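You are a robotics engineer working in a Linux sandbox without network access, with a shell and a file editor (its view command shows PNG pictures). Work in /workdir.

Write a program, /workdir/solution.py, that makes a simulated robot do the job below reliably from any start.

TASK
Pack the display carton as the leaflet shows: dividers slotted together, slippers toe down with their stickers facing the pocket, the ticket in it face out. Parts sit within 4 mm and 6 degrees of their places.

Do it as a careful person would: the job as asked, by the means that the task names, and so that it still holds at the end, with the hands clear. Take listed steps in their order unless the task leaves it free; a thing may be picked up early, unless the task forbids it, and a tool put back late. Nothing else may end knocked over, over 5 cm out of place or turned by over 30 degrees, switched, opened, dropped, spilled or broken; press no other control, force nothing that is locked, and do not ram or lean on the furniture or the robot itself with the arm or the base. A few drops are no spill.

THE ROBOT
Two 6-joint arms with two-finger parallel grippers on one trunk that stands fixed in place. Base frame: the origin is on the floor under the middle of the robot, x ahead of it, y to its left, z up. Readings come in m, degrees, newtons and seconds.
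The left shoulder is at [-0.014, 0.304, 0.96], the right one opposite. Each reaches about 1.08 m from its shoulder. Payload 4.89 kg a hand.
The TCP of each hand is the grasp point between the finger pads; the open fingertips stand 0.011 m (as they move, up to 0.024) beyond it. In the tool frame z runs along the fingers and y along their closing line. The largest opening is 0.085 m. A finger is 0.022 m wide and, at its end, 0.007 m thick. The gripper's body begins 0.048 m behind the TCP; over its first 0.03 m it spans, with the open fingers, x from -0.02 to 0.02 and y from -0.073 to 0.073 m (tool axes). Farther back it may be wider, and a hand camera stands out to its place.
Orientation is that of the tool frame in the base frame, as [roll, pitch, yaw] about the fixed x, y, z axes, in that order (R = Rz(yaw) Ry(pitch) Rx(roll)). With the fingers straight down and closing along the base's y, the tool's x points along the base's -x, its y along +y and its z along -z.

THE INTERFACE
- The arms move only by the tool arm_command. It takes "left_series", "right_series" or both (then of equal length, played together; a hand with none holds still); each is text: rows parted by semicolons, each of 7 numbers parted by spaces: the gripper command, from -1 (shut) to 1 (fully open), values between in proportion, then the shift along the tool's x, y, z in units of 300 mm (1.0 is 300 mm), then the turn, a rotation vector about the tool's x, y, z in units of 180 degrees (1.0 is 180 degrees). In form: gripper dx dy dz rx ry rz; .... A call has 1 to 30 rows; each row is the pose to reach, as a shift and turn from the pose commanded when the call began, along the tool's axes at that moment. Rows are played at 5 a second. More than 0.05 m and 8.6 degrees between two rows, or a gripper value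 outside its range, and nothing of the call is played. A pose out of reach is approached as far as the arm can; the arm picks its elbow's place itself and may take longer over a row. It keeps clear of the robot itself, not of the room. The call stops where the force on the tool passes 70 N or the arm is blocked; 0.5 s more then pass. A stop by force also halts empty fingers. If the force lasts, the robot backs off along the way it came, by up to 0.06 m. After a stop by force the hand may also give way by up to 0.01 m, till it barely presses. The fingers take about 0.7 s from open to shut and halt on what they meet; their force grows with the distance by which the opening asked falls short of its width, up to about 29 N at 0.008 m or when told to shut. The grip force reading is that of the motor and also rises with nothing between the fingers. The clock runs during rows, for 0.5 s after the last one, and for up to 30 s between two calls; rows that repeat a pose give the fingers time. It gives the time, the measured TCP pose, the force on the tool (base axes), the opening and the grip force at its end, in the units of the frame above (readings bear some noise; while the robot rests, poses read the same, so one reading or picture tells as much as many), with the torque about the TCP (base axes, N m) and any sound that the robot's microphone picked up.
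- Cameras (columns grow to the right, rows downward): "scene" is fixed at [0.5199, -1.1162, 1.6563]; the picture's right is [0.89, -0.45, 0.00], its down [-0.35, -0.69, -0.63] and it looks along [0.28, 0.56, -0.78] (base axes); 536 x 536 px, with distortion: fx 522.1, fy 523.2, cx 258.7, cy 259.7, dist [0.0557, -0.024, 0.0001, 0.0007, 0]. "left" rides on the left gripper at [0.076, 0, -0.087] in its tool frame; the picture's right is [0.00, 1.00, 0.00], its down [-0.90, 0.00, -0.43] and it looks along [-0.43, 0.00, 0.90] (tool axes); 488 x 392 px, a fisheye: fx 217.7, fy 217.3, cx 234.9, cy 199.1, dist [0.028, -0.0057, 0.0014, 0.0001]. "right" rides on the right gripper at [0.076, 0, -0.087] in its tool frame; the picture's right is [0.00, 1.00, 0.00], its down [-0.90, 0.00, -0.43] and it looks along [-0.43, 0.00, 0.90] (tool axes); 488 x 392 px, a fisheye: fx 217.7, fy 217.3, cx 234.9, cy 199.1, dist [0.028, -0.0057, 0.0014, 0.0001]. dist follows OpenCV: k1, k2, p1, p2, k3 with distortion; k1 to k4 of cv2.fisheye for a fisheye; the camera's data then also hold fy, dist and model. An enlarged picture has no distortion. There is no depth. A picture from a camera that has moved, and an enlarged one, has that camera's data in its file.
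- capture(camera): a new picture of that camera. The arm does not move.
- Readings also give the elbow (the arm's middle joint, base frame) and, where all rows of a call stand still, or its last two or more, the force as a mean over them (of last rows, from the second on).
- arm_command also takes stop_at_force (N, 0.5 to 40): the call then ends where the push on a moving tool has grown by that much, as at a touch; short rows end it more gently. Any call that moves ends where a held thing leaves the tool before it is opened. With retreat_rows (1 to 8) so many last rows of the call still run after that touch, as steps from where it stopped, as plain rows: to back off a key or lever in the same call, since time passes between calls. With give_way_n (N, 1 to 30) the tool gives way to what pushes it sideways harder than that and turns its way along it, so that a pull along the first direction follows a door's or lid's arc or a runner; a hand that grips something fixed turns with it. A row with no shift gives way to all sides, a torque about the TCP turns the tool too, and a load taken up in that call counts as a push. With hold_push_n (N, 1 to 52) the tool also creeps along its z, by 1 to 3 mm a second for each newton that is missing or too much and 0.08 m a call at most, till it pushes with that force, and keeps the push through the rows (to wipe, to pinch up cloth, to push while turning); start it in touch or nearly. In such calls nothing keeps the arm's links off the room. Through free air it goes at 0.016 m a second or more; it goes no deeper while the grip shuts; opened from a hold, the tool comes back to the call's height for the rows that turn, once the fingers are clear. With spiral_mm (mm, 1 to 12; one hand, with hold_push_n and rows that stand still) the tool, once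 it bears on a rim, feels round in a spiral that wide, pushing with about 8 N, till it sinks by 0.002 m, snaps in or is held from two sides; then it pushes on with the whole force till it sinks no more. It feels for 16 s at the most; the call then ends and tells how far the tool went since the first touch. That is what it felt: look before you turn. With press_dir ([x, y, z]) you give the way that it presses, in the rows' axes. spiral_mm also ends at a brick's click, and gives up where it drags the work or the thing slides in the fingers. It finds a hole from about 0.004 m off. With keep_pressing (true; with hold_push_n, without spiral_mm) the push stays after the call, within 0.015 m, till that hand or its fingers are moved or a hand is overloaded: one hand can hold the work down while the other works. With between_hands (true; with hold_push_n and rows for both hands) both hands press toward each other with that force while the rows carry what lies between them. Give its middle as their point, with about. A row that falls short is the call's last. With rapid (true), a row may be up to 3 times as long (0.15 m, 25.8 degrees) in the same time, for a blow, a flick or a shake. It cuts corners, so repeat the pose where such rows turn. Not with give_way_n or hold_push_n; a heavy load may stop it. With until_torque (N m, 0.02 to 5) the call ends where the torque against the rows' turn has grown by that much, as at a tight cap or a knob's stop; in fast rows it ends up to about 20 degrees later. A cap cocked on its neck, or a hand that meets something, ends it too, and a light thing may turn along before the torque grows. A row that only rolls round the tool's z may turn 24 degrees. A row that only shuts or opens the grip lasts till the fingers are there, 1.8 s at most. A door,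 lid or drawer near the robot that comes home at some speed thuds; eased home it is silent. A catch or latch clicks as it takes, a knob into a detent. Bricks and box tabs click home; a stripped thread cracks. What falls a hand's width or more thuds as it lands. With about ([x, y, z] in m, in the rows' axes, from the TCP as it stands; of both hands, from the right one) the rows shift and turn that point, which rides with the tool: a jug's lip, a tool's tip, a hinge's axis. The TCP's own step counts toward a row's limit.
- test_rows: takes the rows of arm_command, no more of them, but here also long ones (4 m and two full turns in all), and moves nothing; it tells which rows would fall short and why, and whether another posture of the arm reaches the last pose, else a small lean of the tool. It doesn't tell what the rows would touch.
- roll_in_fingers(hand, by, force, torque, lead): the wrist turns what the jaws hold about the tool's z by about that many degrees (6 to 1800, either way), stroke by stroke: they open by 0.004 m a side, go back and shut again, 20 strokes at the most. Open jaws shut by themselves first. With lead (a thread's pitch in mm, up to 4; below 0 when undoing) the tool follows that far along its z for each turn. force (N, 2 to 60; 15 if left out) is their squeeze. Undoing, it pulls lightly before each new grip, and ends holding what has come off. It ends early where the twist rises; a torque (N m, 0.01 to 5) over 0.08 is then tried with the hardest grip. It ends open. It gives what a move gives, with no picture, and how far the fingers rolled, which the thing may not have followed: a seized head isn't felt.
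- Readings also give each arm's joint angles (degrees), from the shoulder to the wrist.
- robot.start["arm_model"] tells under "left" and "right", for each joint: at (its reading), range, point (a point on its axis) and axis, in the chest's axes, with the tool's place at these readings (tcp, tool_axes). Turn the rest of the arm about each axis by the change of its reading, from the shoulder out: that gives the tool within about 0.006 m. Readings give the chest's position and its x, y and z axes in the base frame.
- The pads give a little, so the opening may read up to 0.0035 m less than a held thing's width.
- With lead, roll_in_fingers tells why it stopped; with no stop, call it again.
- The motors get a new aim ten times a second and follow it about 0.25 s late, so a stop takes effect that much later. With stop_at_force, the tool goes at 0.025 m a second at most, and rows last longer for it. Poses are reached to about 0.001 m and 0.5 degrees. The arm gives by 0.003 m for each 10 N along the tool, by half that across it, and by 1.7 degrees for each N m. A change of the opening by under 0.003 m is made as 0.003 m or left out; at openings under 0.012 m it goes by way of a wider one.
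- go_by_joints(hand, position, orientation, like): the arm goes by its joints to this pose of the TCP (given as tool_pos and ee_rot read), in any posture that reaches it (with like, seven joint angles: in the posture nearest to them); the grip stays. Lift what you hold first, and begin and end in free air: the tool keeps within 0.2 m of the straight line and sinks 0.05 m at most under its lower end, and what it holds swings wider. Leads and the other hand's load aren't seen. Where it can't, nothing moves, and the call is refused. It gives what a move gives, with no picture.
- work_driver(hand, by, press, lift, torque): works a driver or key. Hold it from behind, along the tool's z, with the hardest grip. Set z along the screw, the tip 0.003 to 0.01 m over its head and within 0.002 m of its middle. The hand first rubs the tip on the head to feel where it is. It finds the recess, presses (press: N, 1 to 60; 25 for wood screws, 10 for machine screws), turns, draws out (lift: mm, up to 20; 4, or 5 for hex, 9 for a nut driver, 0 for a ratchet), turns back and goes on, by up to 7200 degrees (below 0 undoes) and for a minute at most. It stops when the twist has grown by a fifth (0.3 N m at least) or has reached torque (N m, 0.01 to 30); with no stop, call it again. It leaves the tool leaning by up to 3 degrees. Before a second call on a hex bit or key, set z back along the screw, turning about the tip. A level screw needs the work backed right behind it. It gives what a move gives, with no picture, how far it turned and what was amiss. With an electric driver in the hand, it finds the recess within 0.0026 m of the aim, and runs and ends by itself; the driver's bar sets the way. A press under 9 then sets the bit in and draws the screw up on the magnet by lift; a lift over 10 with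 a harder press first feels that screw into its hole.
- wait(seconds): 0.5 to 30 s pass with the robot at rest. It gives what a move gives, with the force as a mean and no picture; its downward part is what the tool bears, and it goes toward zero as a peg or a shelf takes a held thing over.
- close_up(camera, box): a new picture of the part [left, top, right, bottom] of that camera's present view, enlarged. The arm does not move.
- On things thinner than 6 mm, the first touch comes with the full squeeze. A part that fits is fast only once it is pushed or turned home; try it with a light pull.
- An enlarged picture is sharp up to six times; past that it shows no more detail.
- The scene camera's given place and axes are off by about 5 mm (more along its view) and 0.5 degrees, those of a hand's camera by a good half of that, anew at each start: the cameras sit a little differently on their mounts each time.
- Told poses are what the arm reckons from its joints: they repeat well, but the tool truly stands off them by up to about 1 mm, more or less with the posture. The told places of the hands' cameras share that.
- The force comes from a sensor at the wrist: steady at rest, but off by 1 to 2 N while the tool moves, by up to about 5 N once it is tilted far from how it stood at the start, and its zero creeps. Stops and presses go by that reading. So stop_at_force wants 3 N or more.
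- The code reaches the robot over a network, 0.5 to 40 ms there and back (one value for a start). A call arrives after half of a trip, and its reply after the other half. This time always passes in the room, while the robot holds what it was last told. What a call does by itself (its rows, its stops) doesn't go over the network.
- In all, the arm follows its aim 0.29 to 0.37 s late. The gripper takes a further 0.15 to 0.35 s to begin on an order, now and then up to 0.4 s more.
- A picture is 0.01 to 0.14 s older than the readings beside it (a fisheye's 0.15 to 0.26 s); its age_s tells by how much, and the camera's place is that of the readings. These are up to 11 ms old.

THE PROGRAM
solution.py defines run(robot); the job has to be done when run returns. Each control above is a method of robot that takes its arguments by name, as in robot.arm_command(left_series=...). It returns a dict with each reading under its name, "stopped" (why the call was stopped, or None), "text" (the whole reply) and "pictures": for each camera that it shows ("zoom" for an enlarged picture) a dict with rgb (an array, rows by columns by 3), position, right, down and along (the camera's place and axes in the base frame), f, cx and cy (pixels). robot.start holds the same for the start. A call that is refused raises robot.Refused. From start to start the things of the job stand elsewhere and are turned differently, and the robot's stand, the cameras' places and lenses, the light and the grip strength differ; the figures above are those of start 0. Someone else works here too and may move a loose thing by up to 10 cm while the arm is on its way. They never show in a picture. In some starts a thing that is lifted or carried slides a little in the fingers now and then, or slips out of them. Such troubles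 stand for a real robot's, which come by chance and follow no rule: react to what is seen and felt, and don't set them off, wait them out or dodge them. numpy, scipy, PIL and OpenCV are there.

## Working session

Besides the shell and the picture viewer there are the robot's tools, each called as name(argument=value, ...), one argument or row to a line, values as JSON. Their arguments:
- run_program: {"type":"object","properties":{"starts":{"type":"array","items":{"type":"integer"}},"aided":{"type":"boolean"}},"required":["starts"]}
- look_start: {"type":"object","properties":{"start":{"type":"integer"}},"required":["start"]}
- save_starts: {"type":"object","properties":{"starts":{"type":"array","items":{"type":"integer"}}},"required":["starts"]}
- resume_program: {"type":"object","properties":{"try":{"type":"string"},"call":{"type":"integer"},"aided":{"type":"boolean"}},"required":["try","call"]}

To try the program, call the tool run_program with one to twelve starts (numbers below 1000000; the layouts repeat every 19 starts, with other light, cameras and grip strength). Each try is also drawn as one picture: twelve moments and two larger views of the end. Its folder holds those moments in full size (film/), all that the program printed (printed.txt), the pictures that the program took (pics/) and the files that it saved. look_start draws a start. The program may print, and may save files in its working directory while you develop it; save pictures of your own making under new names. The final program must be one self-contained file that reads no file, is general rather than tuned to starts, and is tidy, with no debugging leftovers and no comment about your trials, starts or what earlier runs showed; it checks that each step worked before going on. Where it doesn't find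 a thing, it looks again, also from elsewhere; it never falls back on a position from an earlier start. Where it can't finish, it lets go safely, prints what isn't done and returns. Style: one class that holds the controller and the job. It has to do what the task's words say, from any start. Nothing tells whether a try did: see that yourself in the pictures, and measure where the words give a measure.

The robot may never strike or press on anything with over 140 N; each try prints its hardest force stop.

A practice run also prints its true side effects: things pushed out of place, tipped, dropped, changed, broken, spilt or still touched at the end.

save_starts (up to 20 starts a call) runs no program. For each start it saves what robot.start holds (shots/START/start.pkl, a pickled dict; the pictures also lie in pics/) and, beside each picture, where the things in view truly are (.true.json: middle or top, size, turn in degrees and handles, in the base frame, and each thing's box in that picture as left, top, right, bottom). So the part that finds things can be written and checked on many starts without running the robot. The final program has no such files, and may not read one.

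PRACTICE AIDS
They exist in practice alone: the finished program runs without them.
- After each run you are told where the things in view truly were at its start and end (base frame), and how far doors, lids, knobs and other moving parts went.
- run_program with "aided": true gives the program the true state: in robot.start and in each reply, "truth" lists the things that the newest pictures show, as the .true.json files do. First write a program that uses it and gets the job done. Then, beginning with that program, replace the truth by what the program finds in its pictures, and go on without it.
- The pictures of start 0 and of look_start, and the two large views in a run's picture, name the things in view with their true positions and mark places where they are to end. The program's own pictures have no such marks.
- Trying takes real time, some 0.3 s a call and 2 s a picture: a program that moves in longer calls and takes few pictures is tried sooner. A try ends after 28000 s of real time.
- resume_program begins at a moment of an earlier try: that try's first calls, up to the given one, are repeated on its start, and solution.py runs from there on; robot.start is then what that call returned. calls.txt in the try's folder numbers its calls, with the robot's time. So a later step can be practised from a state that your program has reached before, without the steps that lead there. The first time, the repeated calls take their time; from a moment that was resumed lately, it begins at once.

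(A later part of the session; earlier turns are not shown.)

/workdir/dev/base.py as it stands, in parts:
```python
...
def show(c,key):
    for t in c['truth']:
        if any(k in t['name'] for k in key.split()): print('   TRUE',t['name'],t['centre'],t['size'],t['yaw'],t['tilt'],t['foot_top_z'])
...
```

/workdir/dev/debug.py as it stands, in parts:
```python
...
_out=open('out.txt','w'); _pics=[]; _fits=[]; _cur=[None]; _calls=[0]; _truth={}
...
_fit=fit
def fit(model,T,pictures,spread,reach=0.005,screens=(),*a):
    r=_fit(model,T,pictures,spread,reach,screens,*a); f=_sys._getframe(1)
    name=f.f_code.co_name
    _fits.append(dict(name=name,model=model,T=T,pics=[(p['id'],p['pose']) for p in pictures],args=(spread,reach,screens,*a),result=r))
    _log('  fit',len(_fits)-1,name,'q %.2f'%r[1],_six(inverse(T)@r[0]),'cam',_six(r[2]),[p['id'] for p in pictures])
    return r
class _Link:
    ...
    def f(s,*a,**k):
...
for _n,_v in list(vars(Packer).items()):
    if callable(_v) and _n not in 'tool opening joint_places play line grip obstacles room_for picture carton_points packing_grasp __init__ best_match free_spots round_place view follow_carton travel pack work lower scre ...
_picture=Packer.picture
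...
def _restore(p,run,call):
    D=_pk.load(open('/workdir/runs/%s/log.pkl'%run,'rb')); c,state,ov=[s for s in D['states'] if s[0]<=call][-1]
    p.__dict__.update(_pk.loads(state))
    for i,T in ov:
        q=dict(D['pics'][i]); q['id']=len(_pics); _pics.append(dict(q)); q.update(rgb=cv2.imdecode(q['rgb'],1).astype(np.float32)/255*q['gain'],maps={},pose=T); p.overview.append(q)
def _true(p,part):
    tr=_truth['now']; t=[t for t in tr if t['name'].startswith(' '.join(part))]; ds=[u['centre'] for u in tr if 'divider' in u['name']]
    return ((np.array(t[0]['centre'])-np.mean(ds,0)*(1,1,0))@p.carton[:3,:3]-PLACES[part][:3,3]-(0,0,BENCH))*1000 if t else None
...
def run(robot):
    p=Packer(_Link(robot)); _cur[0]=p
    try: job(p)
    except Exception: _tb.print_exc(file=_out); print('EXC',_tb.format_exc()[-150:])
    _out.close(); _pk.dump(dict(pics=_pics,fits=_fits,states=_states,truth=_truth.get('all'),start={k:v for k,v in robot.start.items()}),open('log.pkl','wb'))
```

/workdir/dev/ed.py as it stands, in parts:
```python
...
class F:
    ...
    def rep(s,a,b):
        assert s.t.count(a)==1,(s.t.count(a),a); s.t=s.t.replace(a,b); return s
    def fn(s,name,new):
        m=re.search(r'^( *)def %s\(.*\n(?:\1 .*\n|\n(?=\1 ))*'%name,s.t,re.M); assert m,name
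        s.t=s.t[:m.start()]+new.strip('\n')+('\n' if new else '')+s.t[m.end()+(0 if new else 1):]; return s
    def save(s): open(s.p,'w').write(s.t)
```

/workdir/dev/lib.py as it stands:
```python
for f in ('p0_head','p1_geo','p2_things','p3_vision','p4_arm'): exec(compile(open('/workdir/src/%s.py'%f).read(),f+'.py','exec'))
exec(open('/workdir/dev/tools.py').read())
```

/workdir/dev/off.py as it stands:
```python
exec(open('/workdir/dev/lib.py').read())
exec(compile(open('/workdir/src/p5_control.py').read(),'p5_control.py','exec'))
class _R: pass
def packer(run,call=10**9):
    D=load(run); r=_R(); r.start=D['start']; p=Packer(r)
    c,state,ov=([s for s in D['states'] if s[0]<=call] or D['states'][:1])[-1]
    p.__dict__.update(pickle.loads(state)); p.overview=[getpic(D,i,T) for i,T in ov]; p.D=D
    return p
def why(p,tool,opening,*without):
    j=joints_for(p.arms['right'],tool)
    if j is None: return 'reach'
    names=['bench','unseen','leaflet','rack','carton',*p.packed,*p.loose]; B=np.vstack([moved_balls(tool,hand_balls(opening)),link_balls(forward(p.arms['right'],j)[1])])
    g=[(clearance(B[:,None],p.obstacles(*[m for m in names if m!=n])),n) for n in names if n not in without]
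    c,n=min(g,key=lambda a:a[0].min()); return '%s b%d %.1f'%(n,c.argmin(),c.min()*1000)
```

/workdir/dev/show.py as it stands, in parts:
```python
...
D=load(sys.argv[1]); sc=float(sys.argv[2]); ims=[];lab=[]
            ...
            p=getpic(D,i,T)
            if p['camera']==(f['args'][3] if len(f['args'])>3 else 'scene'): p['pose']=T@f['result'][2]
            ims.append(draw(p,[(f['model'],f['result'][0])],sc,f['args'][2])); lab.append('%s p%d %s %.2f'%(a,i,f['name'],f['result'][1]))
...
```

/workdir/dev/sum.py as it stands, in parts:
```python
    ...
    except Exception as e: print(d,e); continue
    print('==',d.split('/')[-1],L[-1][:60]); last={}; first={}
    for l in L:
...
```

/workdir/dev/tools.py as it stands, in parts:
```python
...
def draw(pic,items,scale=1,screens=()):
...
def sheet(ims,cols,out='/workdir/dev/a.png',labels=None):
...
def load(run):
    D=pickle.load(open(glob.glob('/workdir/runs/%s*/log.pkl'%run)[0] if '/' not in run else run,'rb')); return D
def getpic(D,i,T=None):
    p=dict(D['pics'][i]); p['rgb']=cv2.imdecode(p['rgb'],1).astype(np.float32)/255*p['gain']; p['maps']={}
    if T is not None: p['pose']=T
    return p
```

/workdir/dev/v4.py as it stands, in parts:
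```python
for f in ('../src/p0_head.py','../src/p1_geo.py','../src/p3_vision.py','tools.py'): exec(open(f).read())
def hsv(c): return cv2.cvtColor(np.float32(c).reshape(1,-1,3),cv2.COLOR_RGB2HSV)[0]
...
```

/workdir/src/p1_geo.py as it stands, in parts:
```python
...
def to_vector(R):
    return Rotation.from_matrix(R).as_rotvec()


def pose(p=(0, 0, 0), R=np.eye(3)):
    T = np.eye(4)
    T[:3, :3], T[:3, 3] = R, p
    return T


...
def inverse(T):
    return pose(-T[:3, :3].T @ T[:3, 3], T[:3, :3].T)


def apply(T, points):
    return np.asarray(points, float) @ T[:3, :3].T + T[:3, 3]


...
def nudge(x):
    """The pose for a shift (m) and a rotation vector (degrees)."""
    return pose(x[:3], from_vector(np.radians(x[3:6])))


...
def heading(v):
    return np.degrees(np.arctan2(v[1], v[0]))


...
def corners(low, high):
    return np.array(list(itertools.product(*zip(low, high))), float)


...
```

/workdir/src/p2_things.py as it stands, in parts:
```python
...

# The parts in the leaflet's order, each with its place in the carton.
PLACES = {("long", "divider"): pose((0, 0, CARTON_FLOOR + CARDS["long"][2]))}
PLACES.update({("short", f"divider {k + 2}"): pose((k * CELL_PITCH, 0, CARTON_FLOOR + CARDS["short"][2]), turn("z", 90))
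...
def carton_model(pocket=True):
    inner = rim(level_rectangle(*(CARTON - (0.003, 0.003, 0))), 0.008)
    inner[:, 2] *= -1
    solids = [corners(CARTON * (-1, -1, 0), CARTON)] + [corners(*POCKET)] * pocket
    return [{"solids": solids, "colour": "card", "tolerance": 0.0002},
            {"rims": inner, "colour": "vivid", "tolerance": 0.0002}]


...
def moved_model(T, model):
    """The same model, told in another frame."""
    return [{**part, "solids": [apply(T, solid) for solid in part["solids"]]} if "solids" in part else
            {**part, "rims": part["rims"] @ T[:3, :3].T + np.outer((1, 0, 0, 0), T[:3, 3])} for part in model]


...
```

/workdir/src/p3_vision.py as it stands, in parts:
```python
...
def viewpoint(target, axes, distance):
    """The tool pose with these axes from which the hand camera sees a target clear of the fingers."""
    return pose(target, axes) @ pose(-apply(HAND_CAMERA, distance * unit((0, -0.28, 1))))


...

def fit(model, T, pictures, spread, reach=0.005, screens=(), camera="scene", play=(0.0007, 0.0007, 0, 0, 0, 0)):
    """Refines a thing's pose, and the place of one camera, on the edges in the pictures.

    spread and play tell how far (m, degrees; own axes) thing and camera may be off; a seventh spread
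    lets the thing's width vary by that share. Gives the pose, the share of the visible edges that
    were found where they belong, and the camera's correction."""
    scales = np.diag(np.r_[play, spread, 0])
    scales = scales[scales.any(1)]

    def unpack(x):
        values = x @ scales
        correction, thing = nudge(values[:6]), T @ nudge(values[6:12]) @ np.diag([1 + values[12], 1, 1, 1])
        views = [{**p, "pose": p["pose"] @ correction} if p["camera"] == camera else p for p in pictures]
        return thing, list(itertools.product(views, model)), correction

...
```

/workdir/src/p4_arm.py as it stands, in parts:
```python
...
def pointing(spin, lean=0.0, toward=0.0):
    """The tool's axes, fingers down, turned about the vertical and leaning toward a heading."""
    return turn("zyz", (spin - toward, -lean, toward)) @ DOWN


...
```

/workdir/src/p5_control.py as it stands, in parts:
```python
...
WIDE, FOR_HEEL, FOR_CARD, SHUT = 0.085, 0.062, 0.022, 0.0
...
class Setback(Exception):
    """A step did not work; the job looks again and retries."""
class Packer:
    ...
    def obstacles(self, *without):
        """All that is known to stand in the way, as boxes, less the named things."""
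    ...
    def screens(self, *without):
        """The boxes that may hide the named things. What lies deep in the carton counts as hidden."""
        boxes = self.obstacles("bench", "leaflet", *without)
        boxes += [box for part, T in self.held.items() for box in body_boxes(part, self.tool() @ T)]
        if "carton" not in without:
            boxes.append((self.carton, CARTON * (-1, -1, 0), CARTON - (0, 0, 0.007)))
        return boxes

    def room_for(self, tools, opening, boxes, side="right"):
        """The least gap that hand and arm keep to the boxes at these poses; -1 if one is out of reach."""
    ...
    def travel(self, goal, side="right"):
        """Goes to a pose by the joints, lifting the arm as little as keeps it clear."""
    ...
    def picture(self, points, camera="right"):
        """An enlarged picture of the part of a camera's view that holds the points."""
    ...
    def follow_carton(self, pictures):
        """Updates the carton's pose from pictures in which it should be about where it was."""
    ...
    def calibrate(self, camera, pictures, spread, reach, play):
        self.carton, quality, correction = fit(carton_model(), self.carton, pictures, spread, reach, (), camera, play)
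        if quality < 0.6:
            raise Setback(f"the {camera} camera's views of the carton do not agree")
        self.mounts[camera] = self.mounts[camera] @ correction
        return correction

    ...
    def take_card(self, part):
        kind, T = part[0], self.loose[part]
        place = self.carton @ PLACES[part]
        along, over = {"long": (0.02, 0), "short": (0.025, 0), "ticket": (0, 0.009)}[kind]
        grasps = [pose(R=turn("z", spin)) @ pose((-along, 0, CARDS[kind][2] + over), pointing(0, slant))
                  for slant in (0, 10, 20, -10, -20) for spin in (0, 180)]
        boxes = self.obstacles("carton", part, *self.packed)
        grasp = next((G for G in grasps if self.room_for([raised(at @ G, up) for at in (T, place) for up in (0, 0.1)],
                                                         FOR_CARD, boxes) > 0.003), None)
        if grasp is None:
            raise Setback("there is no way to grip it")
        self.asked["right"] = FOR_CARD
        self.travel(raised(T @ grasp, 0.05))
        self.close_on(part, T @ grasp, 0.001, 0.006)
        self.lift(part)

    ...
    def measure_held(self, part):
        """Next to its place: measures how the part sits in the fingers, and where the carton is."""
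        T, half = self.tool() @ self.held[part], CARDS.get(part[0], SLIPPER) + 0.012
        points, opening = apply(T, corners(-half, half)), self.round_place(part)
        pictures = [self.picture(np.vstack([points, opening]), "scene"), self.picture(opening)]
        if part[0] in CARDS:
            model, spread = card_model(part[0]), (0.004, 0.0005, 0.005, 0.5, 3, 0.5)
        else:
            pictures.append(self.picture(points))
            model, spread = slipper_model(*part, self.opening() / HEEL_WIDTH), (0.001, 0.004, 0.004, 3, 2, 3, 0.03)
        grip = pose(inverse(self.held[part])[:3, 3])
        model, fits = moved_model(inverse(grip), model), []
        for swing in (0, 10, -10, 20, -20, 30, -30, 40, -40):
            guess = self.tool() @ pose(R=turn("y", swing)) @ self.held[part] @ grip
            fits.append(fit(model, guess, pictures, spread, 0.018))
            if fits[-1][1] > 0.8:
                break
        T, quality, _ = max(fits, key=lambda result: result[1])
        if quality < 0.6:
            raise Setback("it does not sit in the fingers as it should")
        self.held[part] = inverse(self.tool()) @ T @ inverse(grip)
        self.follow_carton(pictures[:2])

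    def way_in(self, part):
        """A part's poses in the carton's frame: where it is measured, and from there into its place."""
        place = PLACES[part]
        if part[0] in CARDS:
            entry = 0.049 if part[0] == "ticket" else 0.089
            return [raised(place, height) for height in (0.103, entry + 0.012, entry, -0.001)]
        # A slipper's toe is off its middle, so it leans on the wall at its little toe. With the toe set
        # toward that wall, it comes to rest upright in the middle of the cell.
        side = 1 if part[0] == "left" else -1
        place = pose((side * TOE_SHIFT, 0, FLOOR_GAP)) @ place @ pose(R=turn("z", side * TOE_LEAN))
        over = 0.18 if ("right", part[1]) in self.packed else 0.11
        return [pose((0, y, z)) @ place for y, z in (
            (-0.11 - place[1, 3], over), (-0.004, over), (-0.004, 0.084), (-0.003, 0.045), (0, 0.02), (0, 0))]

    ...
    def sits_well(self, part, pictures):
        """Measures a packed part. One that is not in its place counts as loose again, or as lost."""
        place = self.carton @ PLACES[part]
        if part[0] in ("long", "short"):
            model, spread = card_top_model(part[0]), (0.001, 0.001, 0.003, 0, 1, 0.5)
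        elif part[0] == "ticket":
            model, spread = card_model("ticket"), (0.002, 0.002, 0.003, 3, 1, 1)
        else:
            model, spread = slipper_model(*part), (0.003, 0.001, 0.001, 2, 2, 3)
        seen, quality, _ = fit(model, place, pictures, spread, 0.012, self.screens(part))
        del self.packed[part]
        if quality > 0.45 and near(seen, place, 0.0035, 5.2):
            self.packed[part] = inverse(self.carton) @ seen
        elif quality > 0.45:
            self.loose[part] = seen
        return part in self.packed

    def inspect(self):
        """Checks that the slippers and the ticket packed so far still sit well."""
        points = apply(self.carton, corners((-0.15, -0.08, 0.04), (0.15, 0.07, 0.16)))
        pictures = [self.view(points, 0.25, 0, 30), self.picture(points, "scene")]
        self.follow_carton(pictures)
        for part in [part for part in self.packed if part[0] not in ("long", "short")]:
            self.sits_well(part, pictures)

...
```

View /workdir/dev/a.png

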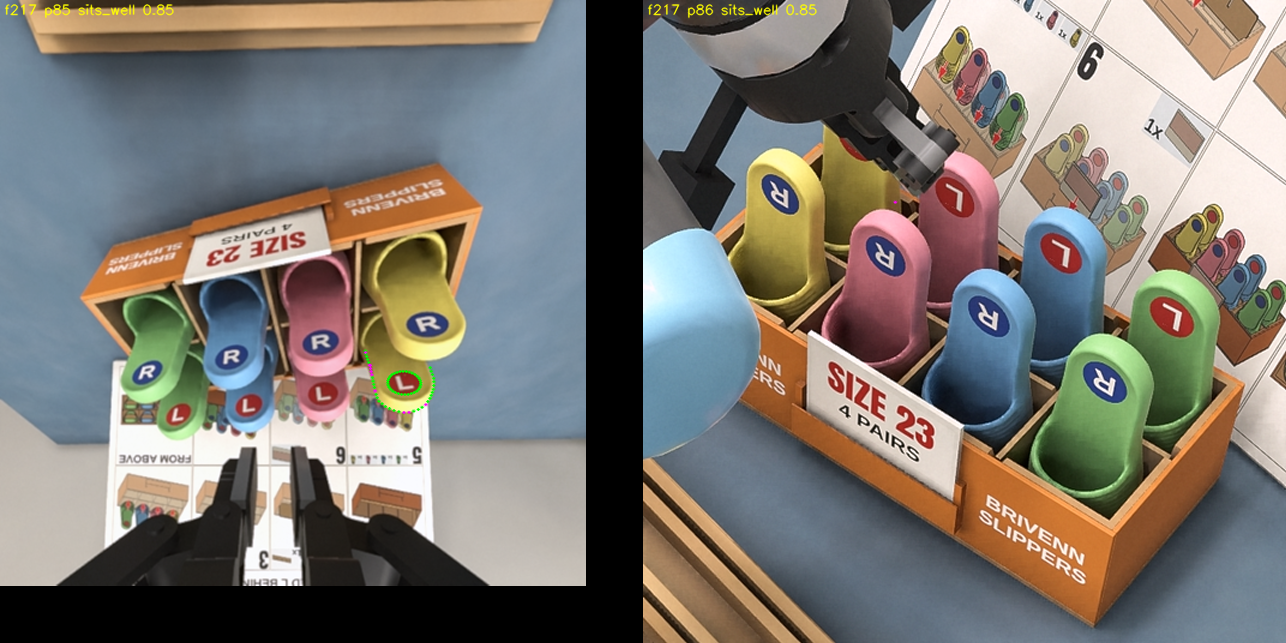

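```bash
cd /workdir && cat > dev/q.py <<'E'
exec(open('/workdir/dev/ed.py').read())
F('src/p3_vision.py').rep('''def fit(model, T, pictures, spread, reach=0.005, screens=(), camera="scene", play=(0.0007, 0.0007, 0, 0, 0, 0)):''','''def fit(model, T, pictures, spread, reach, screens=(), about=(0, 0, 0),
        camera="scene", play=(0.0007, 0.0007, 0, 0, 0, 0)):''').rep('''    lets the thing's width vary by that share. Gives the pose, the share of the visible edges that
    were found where they belong, and the camera's correction."""''','''    lets the thing's width vary by that share. The thing turns about the given point of its own.
    Gives the pose, the share of the visible edges that were found where they belong, and the
    camera's correction."""''').rep('''        correction, thing = nudge(values[:6]), T @ nudge(values[6:12]) @ np.diag([1 + values[12], 1, 1, 1])
''','''        correction = nudge(values[:6])
        thing = T @ pose(about) @ nudge(values[6:12]) @ inverse(pose(about)) @ np.diag([1 + values[12], 1, 1, 1])
''').save()
F('src/p5_control.py').rep('''        self.carton, quality, correction = fit(carton_model(), self.carton, pictures, spread, reach, (), camera, play)
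''','''        self.carton, quality, correction = fit(carton_model(), self.carton, pictures, spread, reach,
                                               camera=camera, play=play)
''').rep('''        grip = pose(inverse(self.held[part])[:3, 3])
        model, fits = moved_model(inverse(grip), model), []
''','''        fits = []
''').rep(''' @ self.held[part] @ grip
            fits.append(fit(model, guess, pictures, spread, 0.018))''',''' @ self.held[part]
            fits.append(fit(model, guess, pictures, spread, 0.018, about=inverse(self.held[part])[:3, 3]))''').rep("@ T @ inverse(grip)","@ T").rep('''        place = self.carton @ PLACES[part]
        if part[0] in ("long", "short"):''','''        place = guess = self.carton @ PLACES[part]
        about = (0, 0, 0)
        if part[0] in ("long", "short"):''').rep('''(0.003, 0.001, 0.001, 2, 2, 3)
        seen, quality, _ = fit(model, place, pictures, spread, 0.012, self.screens(part))''','''(0.001, 0.001, 0.001, 2, 2, 3)
            guess, about = place @ pose((-0.0015 * LITTLE_TOE[part[0]], 0, 0)), (0, 0.036, 0)
        seen, quality, _ = fit(model, guess, pictures, spread, 0.012, self.screens(part), about)''').rep('''        side = 1 if part[0] == "left" else -1
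''','''        side = LITTLE_TOE[part[0]]
''').rep('''        points = apply(self.carton, corners((-0.15, -0.08, 0.04), (0.15, 0.07, 0.16)))
        pictures = [self.view(points, 0.25, 0, 30), self.picture(points, "scene")]
''','''        whole, *halves = (apply(self.carton, corners((left, -0.075, 0.05), (right, 0.07, 0.155)))
                          for left, right in ((-0.15, 0.15), (-0.15, 0), (0, 0.15)))
        self.face(whole, 0.33, 0, 30)
        pictures = [self.picture(whole, "scene"), *map(self.picture, halves)]
''').fn('view','''
    def face(self, points, distance, spin, lean):
        """Takes the hand camera to where it sees the points."""
        target = points.mean(0)
        outward = heading(target - self.arms["right"]["points"][0])
        for more, farther in itertools.product((0, 10, 20, 30, 40), (0, 0.05, 0.1)):
            tool = viewpoint(target, pointing(spin + outward, lean + more, outward), distance + farther)
            if self.room_for([tool], WIDE, self.obstacles()) > 0.025:
                return self.travel(tool)
        raise Setback("there is no place to look from")

    def view(self, points, distance, spin=0, lean=0):
        self.face(points, distance, spin, lean)
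        return self.picture(points)
''').save()
F('src/p2_things.py').rep('''
# The parts in the leaflet''','''LITTLE_TOE = {"left": 1, "right": -1}  # its side in the carton

# The parts in the leaflet''').save()
F('dev/debug.py').rep("screens=(),*a):","screens=(),*a,**kw):").rep("screens,*a); f=","screens,*a,**kw); f=").rep("args=(spread,reach,screens,*a),","args=(spread,reach,screens,*a),kw=kw,").rep("round_place view","round_place view face").rep("    _out.close()","""    try:
        for k,v in PLACES.items():
            if k[0] in ('left','right') and _truth: d=_true(p,k); print('TRUE',k[0][0].upper()+k[1][0],None if d is None else d.round(1),file=_out)
    except Exception: pass
    _out.close()""").save()
F('dev/show.py').rep("(f['args'][3] if len(f['args'])>3 else 'scene')","f.get('kw',{}).get('camera','scene')").save()
F('dev/sum.py').rep("print('==',d.split('/')[-1],L[-1][:60])","print('==',d.split('/')[-1],[l for l in L if not l.startswith('TRUE')][-1][:40])").rep("    allp+=","    tr=[l.split(' ',2) for l in L if l.startswith('TRUE')]\n    if tr: print('   true',' '.join('%s %.1f'%(a,np.linalg.norm(np.array(b.strip('[]').split(),float))) for _,a,b in tr if b!='None'))\n    allp+=").save()
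E
python3 dev/q.py; ./build.sh dev/debug.py; cat > dev/q.py <<'E'
exec(open('/workdir/dev/off.py').read())
p=packer('020'); f=p.D['fits'][217]; ps=[getpic(p.D,*a) for a in f['pics']]; p.follow_carton(ps)
for part in list(p.packed):
    if part[0] in LITTLE_TOE: p.sits_well(part,ps); P=p.packed[part]; print(part,(P[:3,3]-PLACES[part][:3,3])*1000,np.degrees(to_vector(P[:3,:3]@PLACES[part][:3,:3].T)))
print(p.way_in(('left','blue'))[0][:3,3]); p.calibrate('scene',ps[1:],(0,)*6,0.01,(0.001,)*6)
E
python3 dev/q.py
```

```text
1276 solution.py
('left', 'green') [ 1.43  0.26 -0.09] [-0.44 -1.03  0.75]
('left', 'blue') [ 1.08  0.76 -0.14] [-0.87 -1.27 -0.26]
('left', 'pink') [ 1.54 -0.55 -0.17] [ 0.69 -0.5   0.02]
('left', 'yellow') [ 1.93 -0.33 -0.22] [0.38 0.85 0.23]
('right', 'yellow') [-2.46 -0.87  0.07] [ 0.18 -0.54 -0.04]
('right', 'pink') [-1.47 -0.58 -0.08] [0.2  1.3  0.98]
('right', 'blue') [-1.96 -0.57 -0.37] [-0.36 -0.74  0.03]
('right', 'green') [-1.24  0.28 -0.13] [-0.72  0.55  0.78]
[ 0.03 -0.11  0.26]
```

run_program(
  starts=[3,4,6,7,8,9],
  aided=true,
)

```text
start 3: the program ran to its end; ended at 608 s after 316 calls; force stops 0; side effects: none; picture: runs/021_start3/film.png
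truly, at the start (base frame, m): display carton middle [0.867, -0.401, 0.782], turned -92.0 degrees; long divider middle [0.738, -0.42, 0.786], turned -90.0 degrees; size ticket middle [0.648, -0.497, 0.789], turned -90.0 degrees; short divider middle [0.693, -0.343, 0.786], turned -90.0 degrees; short divider middle [0.693, -0.497, 0.786], turned -90.0 degrees; short divider middle [0.648, -0.343, 0.786], turned -90.0 degrees; left yellow toddler slipper middle [0.936, -0.069, 0.766], turned -96.0 degrees; right yellow toddler slipper middle [0.691, -0.652, 0.766], turned -88.0 degrees; left pink toddler slipper middle [0.753, -0.781, 0.766], turned 5.0 degrees; right pink toddler slipper middle [0.94, -0.172, 0.766], turned 96.0 degrees; left blue toddler slipper middle [0.893, -0.636, 0.766], turned -106.0 degrees; right blue toddler slipper middle [0.764, -0.193, 0.766], turned -99.0 degrees; left green toddler slipper middle [0.716, -0.052, 0.766], turned -58.0 degrees; right green toddler slipper middle [1.041, -0.763, 0.766], turned 83.0 degrees; hinge pin middle [0.68, 0.16, 0.757], turned -90.0 degrees; cartridge fuse middle [0.675, 0.234, 0.759], turned -90.0 degrees
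truly, at the end (base frame, m): display carton middle [0.868, -0.4, 0.782], turned -92.0 degrees; long divider middle [0.872, -0.4, 0.782], turned -92.0 degrees; size ticket middle [0.806, -0.398, 0.801], turned -93.0 degrees; short divider middle [0.871, -0.4, 0.782], turned -3.0 degrees; short divider middle [0.874, -0.331, 0.782], turned -3.0 degrees; short divider middle [0.869, -0.469, 0.782], turned -2.0 degrees; left yellow toddler slipper middle [0.904, -0.299, 0.82], turned 85.0 degrees; right yellow toddler slipper middle [0.848, -0.292, 0.819], turned 86.0 degrees; left pink toddler slipper middle [0.902, -0.367, 0.82], turned 86.0 degrees; right pink toddler slipper middle [0.844, -0.361, 0.819], turned 87.0 degrees; left blue toddler slipper middle [0.9, -0.436, 0.82], turned 86.0 degrees; right blue toddler slipper middle [0.843, -0.431, 0.82], turned 87.0 degrees; left green toddler slipper middle [0.897, -0.506, 0.82], turned 86.0 degrees; right green toddler slipper middle [1.041, -0.763, 0.766], turned 83.0 degrees; insulating bar middle [0.74, 0.49, 0.765], turned -90.0 degrees
left green: the arm did not arrive (stopped in row 4 (right hand): the held thing left the tool; the commanded pose is now the measured one)
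right pink: it is not found
right green: it is not found
right green: it is not found
right green: it is not found
right green: it is not found
right green: it is not found
right green: it is not found
Not packed: right green

start 4: the program ran to its end; ended at 631 s after 342 calls; force stops 0; side effects: none; picture: runs/021_start4/film.png
truly, at the start (base frame, m): display carton middle [0.885, -0.406, 0.782], turned -70.0 degrees; long divider middle [0.738, -0.42, 0.786], turned -90.0 degrees; size ticket middle [0.648, -0.497, 0.789], turned -90.0 degrees; short divider middle [0.693, -0.343, 0.786], turned -90.0 degrees; short divider middle [0.693, -0.497, 0.786], turned -90.0 degrees; short divider middle [0.648, -0.343, 0.786], turned -90.0 degrees; left yellow toddler slipper middle [0.898, -0.059, 0.766], turned -104.0 degrees; right yellow toddler slipper middle [0.715, -0.665, 0.766], turned -97.0 degrees; left pink toddler slipper middle [0.712, -0.781, 0.766], turned -98.0 degrees; right pink toddler slipper middle [0.903, -0.181, 0.766], turned -102.0 degrees; left blue toddler slipper middle [0.908, -0.623, 0.766], turned -94.0 degrees; right blue toddler slipper middle [0.707, -0.196, 0.766], turned -87.0 degrees; left green toddler slipper middle [0.725, -0.064, 0.766], turned 88.0 degrees; right green toddler slipper middle [0.928, -0.758, 0.766], turned 86.0 degrees; hinge pin middle [0.679, 0.16, 0.757], turned -90.0 degrees; cartridge fuse middle [0.675, 0.234, 0.759], turned -90.0 degrees
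truly, at the end (base frame, m): display carton middle [0.888, -0.406, 0.782], turned -70.0 degrees; long divider middle [0.892, -0.405, 0.782], turned -70.0 degrees; size ticket middle [0.829, -0.427, 0.801], turned -70.0 degrees; short divider middle [0.891, -0.405, 0.782], turned 19.0 degrees; short divider middle [0.868, -0.34, 0.782], turned 20.0 degrees; short divider middle [0.915, -0.469, 0.782], turned 19.0 degrees; left yellow toddler slipper middle [0.884, -0.302, 0.819], turned 112.0 degrees; right yellow toddler slipper middle [0.829, -0.318, 0.82], turned 114.0 degrees; left pink toddler slipper middle [0.908, -0.366, 0.819], turned 112.0 degrees; right pink toddler slipper middle [0.852, -0.377, 0.821], turned 112.0 degrees; left blue toddler slipper middle [0.932, -0.43, 0.82], turned 113.0 degrees; right blue toddler slipper middle [0.875, -0.448, 0.82], turned 113.0 degrees; left green toddler slipper middle [0.955, -0.493, 0.82], turned 113.0 degrees; right green toddler slipper middle [0.9, -0.513, 0.82], turned 114.0 degrees; insulating bar middle [0.74, 0.49, 0.765], turned -90.0 degrees
right pink: it is not found
right pink: it is not found
right pink: it is not found
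right pink: it is not found
right pink: it is not found
Not packed: right pink

start 6: the program ran to its end; ended at 587 s after 315 calls; force stops 0; side effects: none; picture: runs/021_start6/film.png
truly, at the start (base frame, m): display carton middle [0.908, -0.442, 0.782], turned -85.0 degrees; long divider middle [0.738, -0.42, 0.786], turned -90.0 degrees; size ticket middle [0.648, -0.497, 0.789], turned -90.0 degrees; short divider middle [0.693, -0.343, 0.786], turned -90.0 degrees; short divider middle [0.693, -0.497, 0.786], turned -90.0 degrees; short divider middle [0.648, -0.343, 0.786], turned -90.0 degrees; left yellow toddler slipper middle [0.977, -0.03, 0.766], turned -166.0 degrees; right yellow toddler slipper middle [0.672, -0.635, 0.766], turned -90.0 degrees; left pink toddler slipper middle [0.652, -0.774, 0.766], turned 179.0 degrees; right pink toddler slipper middle [0.906, -0.188, 0.766], turned -89.0 degrees; left blue toddler slipper middle [0.782, -0.787, 0.766], turned -67.0 degrees; right blue toddler slipper middle [0.722, -0.197, 0.766], turned -90.0 degrees; left green toddler slipper middle [0.697, -0.055, 0.766], turned -141.0 degrees; right green toddler slipper middle [0.991, -0.718, 0.766], turned -106.0 degrees; hinge pin middle [0.679, 0.16, 0.757], turned -90.0 degrees; timer knob middle [0.77, 0.12, 0.749], turned -90.0 degrees
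truly, at the end (base frame, m): display carton middle [0.909, -0.442, 0.782], turned -84.0 degrees; long divider middle [0.914, -0.442, 0.782], turned -84.0 degrees; size ticket middle [0.689, -0.502, 0.765], turned -90.0 degrees; short divider middle [0.914, -0.442, 0.782], turned 5.0 degrees; short divider middle [0.907, -0.373, 0.782], turned 5.0 degrees; short divider middle [0.92, -0.511, 0.782], turned 5.0 degrees; left yellow toddler slipper middle [0.933, -0.339, 0.819], turned 96.0 degrees; right yellow toddler slipper middle [0.873, -0.338, 0.819], turned 96.0 degrees; left pink toddler slipper middle [0.939, -0.408, 0.819], turned 96.0 degrees; right pink toddler slipper middle [0.882, -0.408, 0.82], turned 95.0 degrees; left blue toddler slipper middle [0.945, -0.477, 0.819], turned 96.0 degrees; right blue toddler slipper middle [0.888, -0.476, 0.819], turned 96.0 degrees; left green toddler slipper middle [0.953, -0.543, 0.82], turned 95.0 degrees; right green toddler slipper middle [0.895, -0.546, 0.82], turned 96.0 degrees; insulating bar middle [0.74, 0.49, 0.765], turned -90.0 degrees
ticket card: it has shifted too far in the fingers
ticket card: it is not found
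ticket card: it is not found
ticket card: it is not found
ticket card: it is not found
ticket card: it is not found
Not packed: ticket card

start 7: the program ran to its end; ended at 773 s after 396 calls; force stops 0; side effects: none; picture: runs/021_start7/film.png
truly, at the start (base frame, m): display carton middle [0.905, -0.43, 0.782], turned -95.0 degrees; long divider middle [0.738, -0.42, 0.786], turned -90.0 degrees; size ticket middle [0.648, -0.497, 0.789], turned -90.0 degrees; short divider middle [0.693, -0.343, 0.786], turned -90.0 degrees; short divider middle [0.693, -0.497, 0.786], turned -90.0 degrees; short divider middle [0.648, -0.343, 0.786], turned -90.0 degrees; left yellow toddler slipper middle [0.966, -0.099, 0.766], turned 94.0 degrees; right yellow toddler slipper middle [0.71, -0.636, 0.766], turned -90.0 degrees; left pink toddler slipper middle [0.741, -0.779, 0.766], turned 56.0 degrees; right pink toddler slipper middle [0.91, -0.223, 0.766], turned -99.0 degrees; left blue toddler slipper middle [0.883, -0.642, 0.766], turned -85.0 degrees; right blue toddler slipper middle [0.716, -0.154, 0.766], turned -116.0 degrees; left green toddler slipper middle [0.728, 0.009, 0.766], turned 163.0 degrees; right green toddler slipper middle [1.062, -0.788, 0.766], turned -159.0 degrees; hinge pin middle [0.68, 0.16, 0.757], turned -90.0 degrees; cartridge fuse middle [0.675, 0.234, 0.759], turned -90.0 degrees
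truly, at the end (base frame, m): display carton middle [0.905, -0.431, 0.782], turned -96.0 degrees; long divider middle [0.909, -0.431, 0.782], turned -96.0 degrees; size ticket middle [0.843, -0.424, 0.801], turned -96.0 degrees; short divider middle [0.909, -0.431, 0.782], turned -7.0 degrees; short divider middle [0.917, -0.362, 0.782], turned -7.0 degrees; short divider middle [0.902, -0.5, 0.782], turned -6.0 degrees; left yellow toddler slipper middle [0.949, -0.332, 0.82], turned 81.0 degrees; right yellow toddler slipper middle [0.891, -0.322, 0.819], turned 82.0 degrees; left pink toddler slipper middle [0.94, -0.401, 0.82], turned 82.0 degrees; right pink toddler slipper middle [0.884, -0.39, 0.819], turned 82.0 degrees; left blue toddler slipper middle [0.935, -0.469, 0.82], turned 83.0 degrees; right blue toddler slipper middle [0.877, -0.46, 0.82], turned 82.0 degrees; left green toddler slipper middle [0.926, -0.539, 0.819], turned 83.0 degrees; right green toddler slipper middle [1.106, -0.772, 0.766], turned -151.0 degrees; insulating bar middle [0.74, 0.49, 0.765], turned -90.0 degrees
left green: it is not where it was
left green: it is not found
left green: it is not found
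left green: it is not found
right green: the fingers did not get hold of it
right green: it is not found
right green: it is not found
right green: it is not found
right green: it is not found
right green: it is not found
Not packed: left green, right green

start 8: the program ran to its end; ended at 495 s after 203 calls; force stops 0; side effects: none; picture: runs/021_start8/film.png
truly, at the start (base frame, m): display carton middle [0.935, -0.472, 0.782], turned -93.0 degrees; long divider middle [0.788, -0.47, 0.786], turned -90.0 degrees; size ticket middle [0.698, -0.547, 0.789], turned -90.0 degrees; short divider middle [0.743, -0.393, 0.786], turned -90.0 degrees; short divider middle [0.743, -0.547, 0.786], turned -90.0 degrees; short divider middle [0.698, -0.393, 0.786], turned -90.0 degrees; left yellow toddler slipper middle [0.988, -0.096, 0.766], turned 179.0 degrees; right yellow toddler slipper middle [0.709, -0.728, 0.766], turned 7.0 degrees; left pink toddler slipper middle [0.772, -0.872, 0.766], turned -79.0 degrees; right pink toddler slipper middle [0.941, -0.238, 0.766], turned -101.0 degrees; left blue toddler slipper middle [0.945, -0.73, 0.766], turned -109.0 degrees; right blue toddler slipper middle [0.745, -0.244, 0.766], turned -102.0 degrees; left green toddler slipper middle [0.751, -0.084, 0.766], turned -6.0 degrees; right green toddler slipper middle [0.807, -0.713, 0.766], turned -3.0 degrees; hinge pin middle [0.729, 0.11, 0.757], turned -90.0 degrees; cartridge fuse middle [0.725, 0.184, 0.759], turned -90.0 degrees
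truly, at the end (base frame, m): display carton middle [0.935, -0.471, 0.782], turned -93.0 degrees; long divider middle [0.938, -0.472, 0.782], turned -93.0 degrees; size ticket middle [0.698, -0.547, 0.789], turned -90.0 degrees; short divider middle [0.743, -0.393, 0.786], turned -90.0 degrees; short divider middle [0.743, -0.547, 0.786], turned -90.0 degrees; short divider middle [0.698, -0.393, 0.786], turned -90.0 degrees; left yellow toddler slipper middle [0.988, -0.096, 0.766], turned 179.0 degrees; right yellow toddler slipper middle [0.709, -0.728, 0.766], turned 7.0 degrees; left pink toddler slipper middle [0.772, -0.872, 0.766], turned -79.0 degrees; right pink toddler slipper middle [0.941, -0.238, 0.766], turned -101.0 degrees; left blue toddler slipper middle [0.945, -0.73, 0.766], turned -109.0 degrees; right blue toddler slipper middle [0.745, -0.244, 0.766], turned -102.0 degrees; left green toddler slipper middle [0.751, -0.084, 0.766], turned -6.0 degrees; right green toddler slipper middle [0.807, -0.713, 0.766], turned -3.0 degrees
short divider 1: it is not found
short divider 1: it is not found
short divider 2: it is not found
short divider 2: it is not found
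short divider 3: it is not found
short divider 3: it is not found
short divider 1: it is not found
short divider 1: it is not found
short divider 2: it is not found
short divider 2: it is not found
short divider 3: it is not found
short divider 3: it is not found
short divider 1: it is not found
short divider 1: it is not found
short divider 2: it is not found
short divider 2: it is not found
short divider 3: it is not found
short divider 3: it is not found
Not packed: short divider 1, short divider 2, short divider 3, left green, left blue, left pink, left yellow, right yellow, right pink, right blue, right green, ticket card

start 9: the program ran to its end; ended at 528 s after 287 calls; force stops 0; side effects: none; picture: runs/021_start9/film.png
truly, at the start (base frame, m): display carton middle [0.878, -0.474, 0.782], turned -83.0 degrees; long divider middle [0.738, -0.47, 0.786], turned -90.0 degrees; size ticket middle [0.648, -0.547, 0.789], turned -90.0 degrees; short divider middle [0.693, -0.393, 0.786], turned -90.0 degrees; short divider middle [0.693, -0.547, 0.786], turned -90.0 degrees; short divider middle [0.648, -0.393, 0.786], turned -90.0 degrees; left yellow toddler slipper middle [0.969, -0.103, 0.766], turned -34.0 degrees; right yellow toddler slipper middle [0.722, -0.702, 0.766], turned -97.0 degrees; left pink toddler slipper middle [0.73, -0.834, 0.766], turned -86.0 degrees; right pink toddler slipper middle [0.884, -0.249, 0.766], turned 89.0 degrees; left blue toddler slipper middle [0.911, -0.689, 0.766], turned -92.0 degrees; right blue toddler slipper middle [0.693, -0.197, 0.766], turned -68.0 degrees; left green toddler slipper middle [0.746, -0.069, 0.766], turned 69.0 degrees; right green toddler slipper middle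 [0.967, -0.826, 0.766], turned -141.0 degrees; hinge pin middle [0.68, 0.11, 0.757], turned -90.0 degrees; cartridge fuse middle [0.675, 0.184, 0.759], turned -90.0 degrees
truly, at the end (base frame, m): display carton middle [0.879, -0.473, 0.782], turned -82.0 degrees; long divider middle [0.883, -0.472, 0.782], turned -82.0 degrees; size ticket middle [0.817, -0.48, 0.801], turned -83.0 degrees; short divider middle [0.883, -0.472, 0.782], turned 7.0 degrees; short divider middle [0.874, -0.404, 0.782], turned 7.0 degrees; short divider middle [0.892, -0.54, 0.782], turned 7.0 degrees; left yellow toddler slipper middle [0.898, -0.367, 0.82], turned 96.0 degrees; right yellow toddler slipper middle [0.84, -0.371, 0.82], turned 96.0 degrees; left pink toddler slipper middle [0.907, -0.436, 0.82], turned 97.0 degrees; right pink toddler slipper middle [0.849, -0.439, 0.819], turned 97.0 degrees; left blue toddler slipper middle [0.916, -0.505, 0.819], turned 97.0 degrees; right blue toddler slipper middle [0.859, -0.509, 0.82], turned 97.0 degrees; left green toddler slipper middle [0.925, -0.574, 0.819], turned 97.0 degrees; right green toddler slipper middle [0.868, -0.577, 0.82], turned 97.0 degrees; insulating bar middle [0.74, 0.44, 0.765], turned -90.0 degrees
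The carton is packed.
```

```bash
cd /workdir; python3 dev/sum.py 021 | head -90
```

```text
== 021_start3 604 c315 empty_hand
   149 c78 MOVED left green [0.719, -0.052, 0.805] -57.0 -> [0.727, -0.051, 0.766] -56.0 0 [0.74, 0.792] tool [0.7, -0.12, 0.83]
   149 c78 STOP row 4 (right hand): the held thing left the tool; the comma [3.1, -0.4, -1.1] 0.0
   151 c78 SETBACK in put_in (left, green) the arm did not arrive (stopped in row 4 (right hand): the held thing left the tool; the commanded pose is now the measured one)
   276 c137 PLACED (left, pink) [-6.2 0.4 0.3 -0.7 -8.3 -2.2] NOTE bad q 0.96 fit 286
   364 c187 SETBACK in pack_part (right, pink) it is not found
   471 c238 SETBACK in pack_part (right, green) it is not found
   488 c248 SETBACK in pack_part (right, green) it is not found
   506 c258 SETBACK in pack_part (right, green) it is not found
   524 c268 SETBACK in pack_part (right, green) it is not found
   542 c278 SETBACK in pack_part (right, green) it is not found
   560 c288 SETBACK in pack_part (right, green) it is not found
   placed Ld 0.9/0 Sd 0.2/0 Sd 0.5/0 Sd 0.3/0 Lg 1.7/1 Lb 1.3/3 Lp 0.8/2 Ly 0.5/2 Ry 2.5/2 Rp 3.0/1 Rb 1.9/1 Tc 1.4/0
   true Lg 1.6 Lb 1.1 Lp 0.6 Ly 1.5 Ry 3.7 Rp 3.4 Rb 3.0 Rg 334.5
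== 021_start4 627 c341 empty_hand
   282 c147 PLACED (left, green) [ 3.9 0. -0.9 -1. 3.2 -0.1] NOTE bad q 0.90 fit 176
   341 c182 PLACED (right, yellow) [ 5.3 -0.5 0.2 -1. 8.8 -0.2] NOTE bad q 0.91 fit 194
   363 c197 PLACED (right, yellow) [ 4.2 0.3 0.2 -1.1 7.4 1.1] NOTE bad q 0.94 fit 199
   512 c274 PLACED (right, pink) [-3.1 0.7 0.9 -0.8 -0.3 0.6] NOTE bad q 0.29 fit 234
   512 c274 SETBACK in pack_part (right, pink) it is not found
   530 c284 SETBACK in pack_part (right, pink) it is not found
   548 c294 SETBACK in pack_part (right, pink) it is not found
   566 c304 SETBACK in pack_part (right, pink) it is not found
   584 c314 SETBACK in pack_part (right, pink) it is not found
   placed Ld 0.2/0 Sd 0.2/0 Sd 0.3/0 Sd 0.4/0 Lg 1.3/1 Lb 2.3/1 Lp 2.8/2 Ly 3.3/3 Ry 0.2/3 Rp 3.3/1 Rb 0.8/3 Rg 1.4/5 Tc 0.5/0
   true Lg 1.4 Lb 3.2 Lp 3.9 Ly 4.5 Ry 0.8 Rp 5.6 Rb 1.6 Rg 1.3
== 021_start6 584 c314 empty_hand
   181 c91 STOP row 1 (right hand): the held thing left the tool; the comma [-2.0, 0.9, 0.3] 0.0317
   263 c132 STOP row 1 (right hand): the held thing left the tool; the comma [-0.2, -1.5, 0.0] 0.0317
   385 c195 PLACED (right, blue) [ 5.1 0.2 0.9 -0.7 7.8 -1.5] NOTE bad q 0.86 fit 194
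   391 c199 STOP row 1 (right hand): the held thing left the tool; the comma [-1.2, 1.5, -0.5] 0.03
   443 c228 PLACED (right, green) [ 4.4 -0.2 0.8 0.2 7.4 -0.7] NOTE bad q 0.47 fit 204
   486 c258 SETBACK in put_in (ticket, card) it has shifted too far in the fingers
   496 c264 MOVED size ticket [0.651, -0.502, 0.805] -89.0 -> [0.689, -0.502, 0.765] -90.0 90 [0.764, 0.767] tool [0.65, -0.48, 0.93]
   515 c274 SETBACK in pack_part (ticket, card) it is not found
   532 c284 SETBACK in pack_part (ticket, card) it is not found
   550 c294 SETBACK in pack_part (ticket, card) it is not found
   567 c304 SETBACK in pack_part (ticket, card) it is not found
   584 c314 SETBACK in pack_part (ticket, card) it is not found
   placed Ld 0.4/0 Sd 0.4/0 Sd 0.5/0 Sd 0.7/0 Lg 1.4/2 Lb 2.9/2 Lp 3.0/1 Ly 2.1/1 Ry 3.5/3 Rp 2.4/1 Rb 2.3/1 Rg 1.6/1
   true Lg 1.0 Lb 3.7 Lp 3.2 Ly 2.8 Ry 4.3 Rp 2.5 Rb 3.1 Rg 1.9
== 021_start7 770 c395 empty_hand
   187 c96 PLACED (left, green) [-5.6 0.3 0.4 -0.5 -8.4 -0.6] NOTE bad q 0.98 fit 161
   209 c111 PLACED (left, green) [-5.8 0.4 0.4 -0.5 -7.7 -0.4] NOTE bad q 0.98 fit 166
   344 c176 PLACED (left, yellow) [-5.2 0.4 0. -0.7 -8.4 -1.2] NOTE bad q 0.80 fit 183
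   367 c191 PLACED (left, yellow) [-5.4 0.7 0.2 -0.8 -8. -1.3] NOTE bad q 0.94 fit 188
   370 c193 SETBACK in approach_slipper (left, green) it is not where it was
   386 c203 SETBACK in pack_part (left, green) it is not found
   441 c228 PLACED (left, yellow) [-5.4 0.5 0.1 -0.7 -8.1 -1.4] NOTE bad q 0.95 fit 340
   464 c243 SETBACK in pack_part (left, green) it is not found
   481 c253 SETBACK in pack_part (left, green) it is not found
   619 c315 MOVED right green [1.062, -0.788, 0.766] -159.0 -> [1.089, -0.778, 0.776] -145.0 28 [0.732, 0.819] tool [1.04, -0.74, 0.78]
   619 c315 STOP row 1 (right hand): the held thing left the tool; the comma [-1.2, -0.9, 4.0] 0.0
   623 c316 SETBACK in close_on (right, green) the fingers did not get hold of it
   623 c317 MOVED right green [1.09, -0.777, 0.775] -146.0 -> [1.106, -0.772, 0.766] -151.0 0 [0.74, 0.791] tool [1.04, -0.74, 0.78]
   644 c328 SETBACK in pack_part (right, green) it is not found
   663 c338 SETBACK in pack_part (right, green) it is not found
   683 c348 SETBACK in pack_part (right, green) it is not found
   702 c358 SETBACK in pack_part (right, green) it is not found
   722 c368 SETBACK in pack_part (right, green) it is not found
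   placed Ld 0.6/0 Sd 0.2/0 Sd 0.3/0 Sd 0.2/0 Lg 5.8/8 Lb 1.1/3 Lp 1.5/2 Ly 0.6/3 Ry 2.5/2 Rp 3.0/2 Rb 1.7/1 Tc 1.4/0
   true Lg 2.1 Lb 1.0 Lp 2.3 Ly 1.0 Ry 3.1 Rp 3.5 Rb 2.2 Rg 342.6
== 021_start8 484 c202 empty_hand
   65 c32 SETBACK in pack_part (short, divider 1) it is not found
   82 c42 SETBACK in pack_part (short, divider 1) it is not found
   107 c52 SETBACK in pack_part (short, divider 2) it is not found
   132 c62 SETBACK in pack_part (short, divider 2) it is not found
   157 c72 SETBACK in pack_part (short, divider 3) it is not found
   183 c82 SETBACK in pack_part (short, divider 3) it is not found
   208 c92 SETBACK in pack_part (short, divider 1) it is not found
   233 c102 SETBACK in pack_part (short, divider 1) it is not found
   258 c112 SETBACK in pack_part (short, divider 2) it is not found
   284 c122 SETBACK in pack_part (short, divider 2) it is not found
   308 c132 SETBACK in pack_part (short, divider 3) it is not found
   333 c142 SETBACK in pack_part (short, divider 3) it is not found
   357 c152 SETBACK in pack_part (short, divider 1) it is not found
   382 c162 SETBACK in pack_part (short, divider 1) it is not found
   407 c172 SETBACK in pack_part (short, divider 2) it is not found
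   432 c182 SETBACK in pack_part (short, divider 2) it is not found
   457 c192 SETBACK in pack_part (short, divider 3) it is not found
   484 c202 SETBACK in pack_part (short, divider 3) it is not found
   placed Ld 0.4/0
   true Lg 478.1 Lb 284.0 Lp 458.5 Ly 311.6 Ry 388.2 Rp 263.7 Rb 246.2 Rg 179.2
== 021_start9 524 c286 empty_hand
   144 c75 STOP row 1 (right hand): the held thing left the tool; the comma [-0.8, 0.0, 2.5] 0.0413
   185 c96 PLACED (left, green) [-5.8 0.3 0.4 -0.4 -8.7 -0.5] NOTE bad q 0.99 fit 161
   243 c128 PLACED (left, blue) [-6.1 0.3 0.5 -0.5 -9.3 -0.8] NOTE bad q 0.96 fit 171
   299 c159 PLACED (left, pink) [-5.8 0.7 0.6 -0.6 -8.7 -0.4] NOTE bad q 0.97 fit 181
   placed Ld 0.4/0 Sd 0.3/0 Sd 0.5/0 Sd 0.4/0 Lg 3.3/1 Lb 2.5/0 Lp 1.9/2 Ly 0.9/2 Ry 1.8/0 Rp 2.2/1 Rb 1.0/2 Rg 1.1/1 Tc 1.1/0
   true Lg 3.0 Lb 2.5 Lp 2.0 Ly 1.6 Ry 2.4 Rp 2.6 Rb 1.1 Rg 1.6
```

```bash
cd /workdir && grep "find_cards q" runs/021_start8/out.txt | head -11 | cut -c1-85; grep -A8 "take_card ('ticket" runs/021_start6/out.txt | grep fit | cut -c1-90; k=$(grep -A8 "take_card ('ticket" runs/021_start6/out.txt | grep "measure_held q" | awk '{print $4}'); cat > dev/ms.py <<'E'
# ms.py scale cols run:item[:index]...
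exec(open('/workdir/dev/lib.py').read())
sc=float(sys.argv[1]); ims=[];lab=[];C={}
for a in sys.argv[3:]:
    r,a,*ix=a.split(':'); D=C.get(r) or C.setdefault(r,load(r.replace('.','_start')+('/' if 0 else '')) if '.' not in r else load('/workdir/runs/%s/log.pkl'%r.replace('.','_start')))
    if a[0]=='p': ims.append(draw(getpic(D,int(a[1:])),[],sc)); lab.append(r+' '+a); continue
    f=D['fits'][int(a[1:])]
    for j,(i,T) in enumerate(f['pics']):
        if ix and str(j) not in ix[0]: continue
        p=getpic(D,i,T)
        if p['camera']==f.get('kw',{}).get('camera','scene'): p['pose']=T@f['result'][2]
        ims.append(draw(p,[(f['model'],f['result'][0])],sc,f['args'][2])); lab.append('%s %s p%d %s %.2f'%(r,a,i,f['name'],f['result'][1]))
sheet(ims,int(sys.argv[2]),labels=lab)
E
python3 dev/ms.py 0.72 3 021.8:p7 021.8:p8 021.6:f$k:0 021.4:f234
```

```text
   34 c18   fit 30 find_cards q 0.81 [ 0.5  0.2  0.3  0.   0.  -0.2] cam [0. 0. 0. 0.
   34 c18   fit 31 find_cards q 0.56 [ 0. -0.  0.  0.  0. -0.] cam [0. 0. 0. 0. 0. 0.
   34 c18   fit 32 find_cards q 0.81 [ 0.5  0.2  0.3  0.   0.  -0.2] cam [0. 0. 0. 0.
   34 c18   fit 33 find_cards q 0.85 [ 3.6  0.1  0.6  0.   0.  -0.2] cam [0. 0. 0. 0.
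   34 c18   fit 34 find_cards q 0.36 [0. 0. 0. 0. 0. 0.] cam [0. 0. 0. 0. 0. 0.] [7, 
   34 c18   fit 35 find_cards q 0.64 [ 2.4 -0.1  0.3  0.   0.  -0.2] cam [0. 0. 0. 0.
   34 c18   fit 36 find_cards q 0.61 [-0.3  0.4  0.4  0.   0.  -0.1] cam [0. 0. 0. 0.
   34 c18   fit 37 find_cards q 0.70 [ 3.3 -0.5  0.2  0.   0.  -0.6] cam [0. 0. 0. 0.
   34 c18   fit 38 find_cards q 0.24 [0.  0.1 0.  0.  0.  0. ] cam [0. 0. 0. 0. 0. 0.
   34 c18   fit 39 find_cards q 0.79 [-0.3 -0.   0.3  0.   0.  -0.1] cam [0. 0. 0. 0.
   34 c18   fit 40 find_cards q 0.46 [-3.1  1.6  0.3  0.   0.  -0.1] cam [0. 0. 0. 0.
  486 c258   fit 227 measure_held q 0.79 [10.1  1.6  2.4  0.9 -1.2 -0.8] cam [-0.  0.  0. 
  486 c258   fit 228 measure_held q 0.87 [ 8.1  1.7  4.2  0.2 -2.8 -1.2] cam [0. 0. 0. 0. 
  486 c258   fit 229 follow_carton q 0.88 [ 0.4 -0.5  0.2  0.   0.  -0.5] cam [-0.5  0.1  Traceback (most recent call last):
  File "/workdir/dev/ms.py", line 5, in <module>
    r,a,*ix=a.split(':'); D=C.get(r) or C.setdefault(r,load(r.replace('.','_start')+('/' if 0 else '')) if '.' not in r else load('/workdir/runs/%s/log.pkl'%r.replace('.','_start')))
                                                       ~~~~^^^^^^^^^^^^^^^^^^^^^^^^^^^^^^^^^^^^^^^^^^^^
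  File "<string>", line 26, in load
IndexError: list index out of range
```

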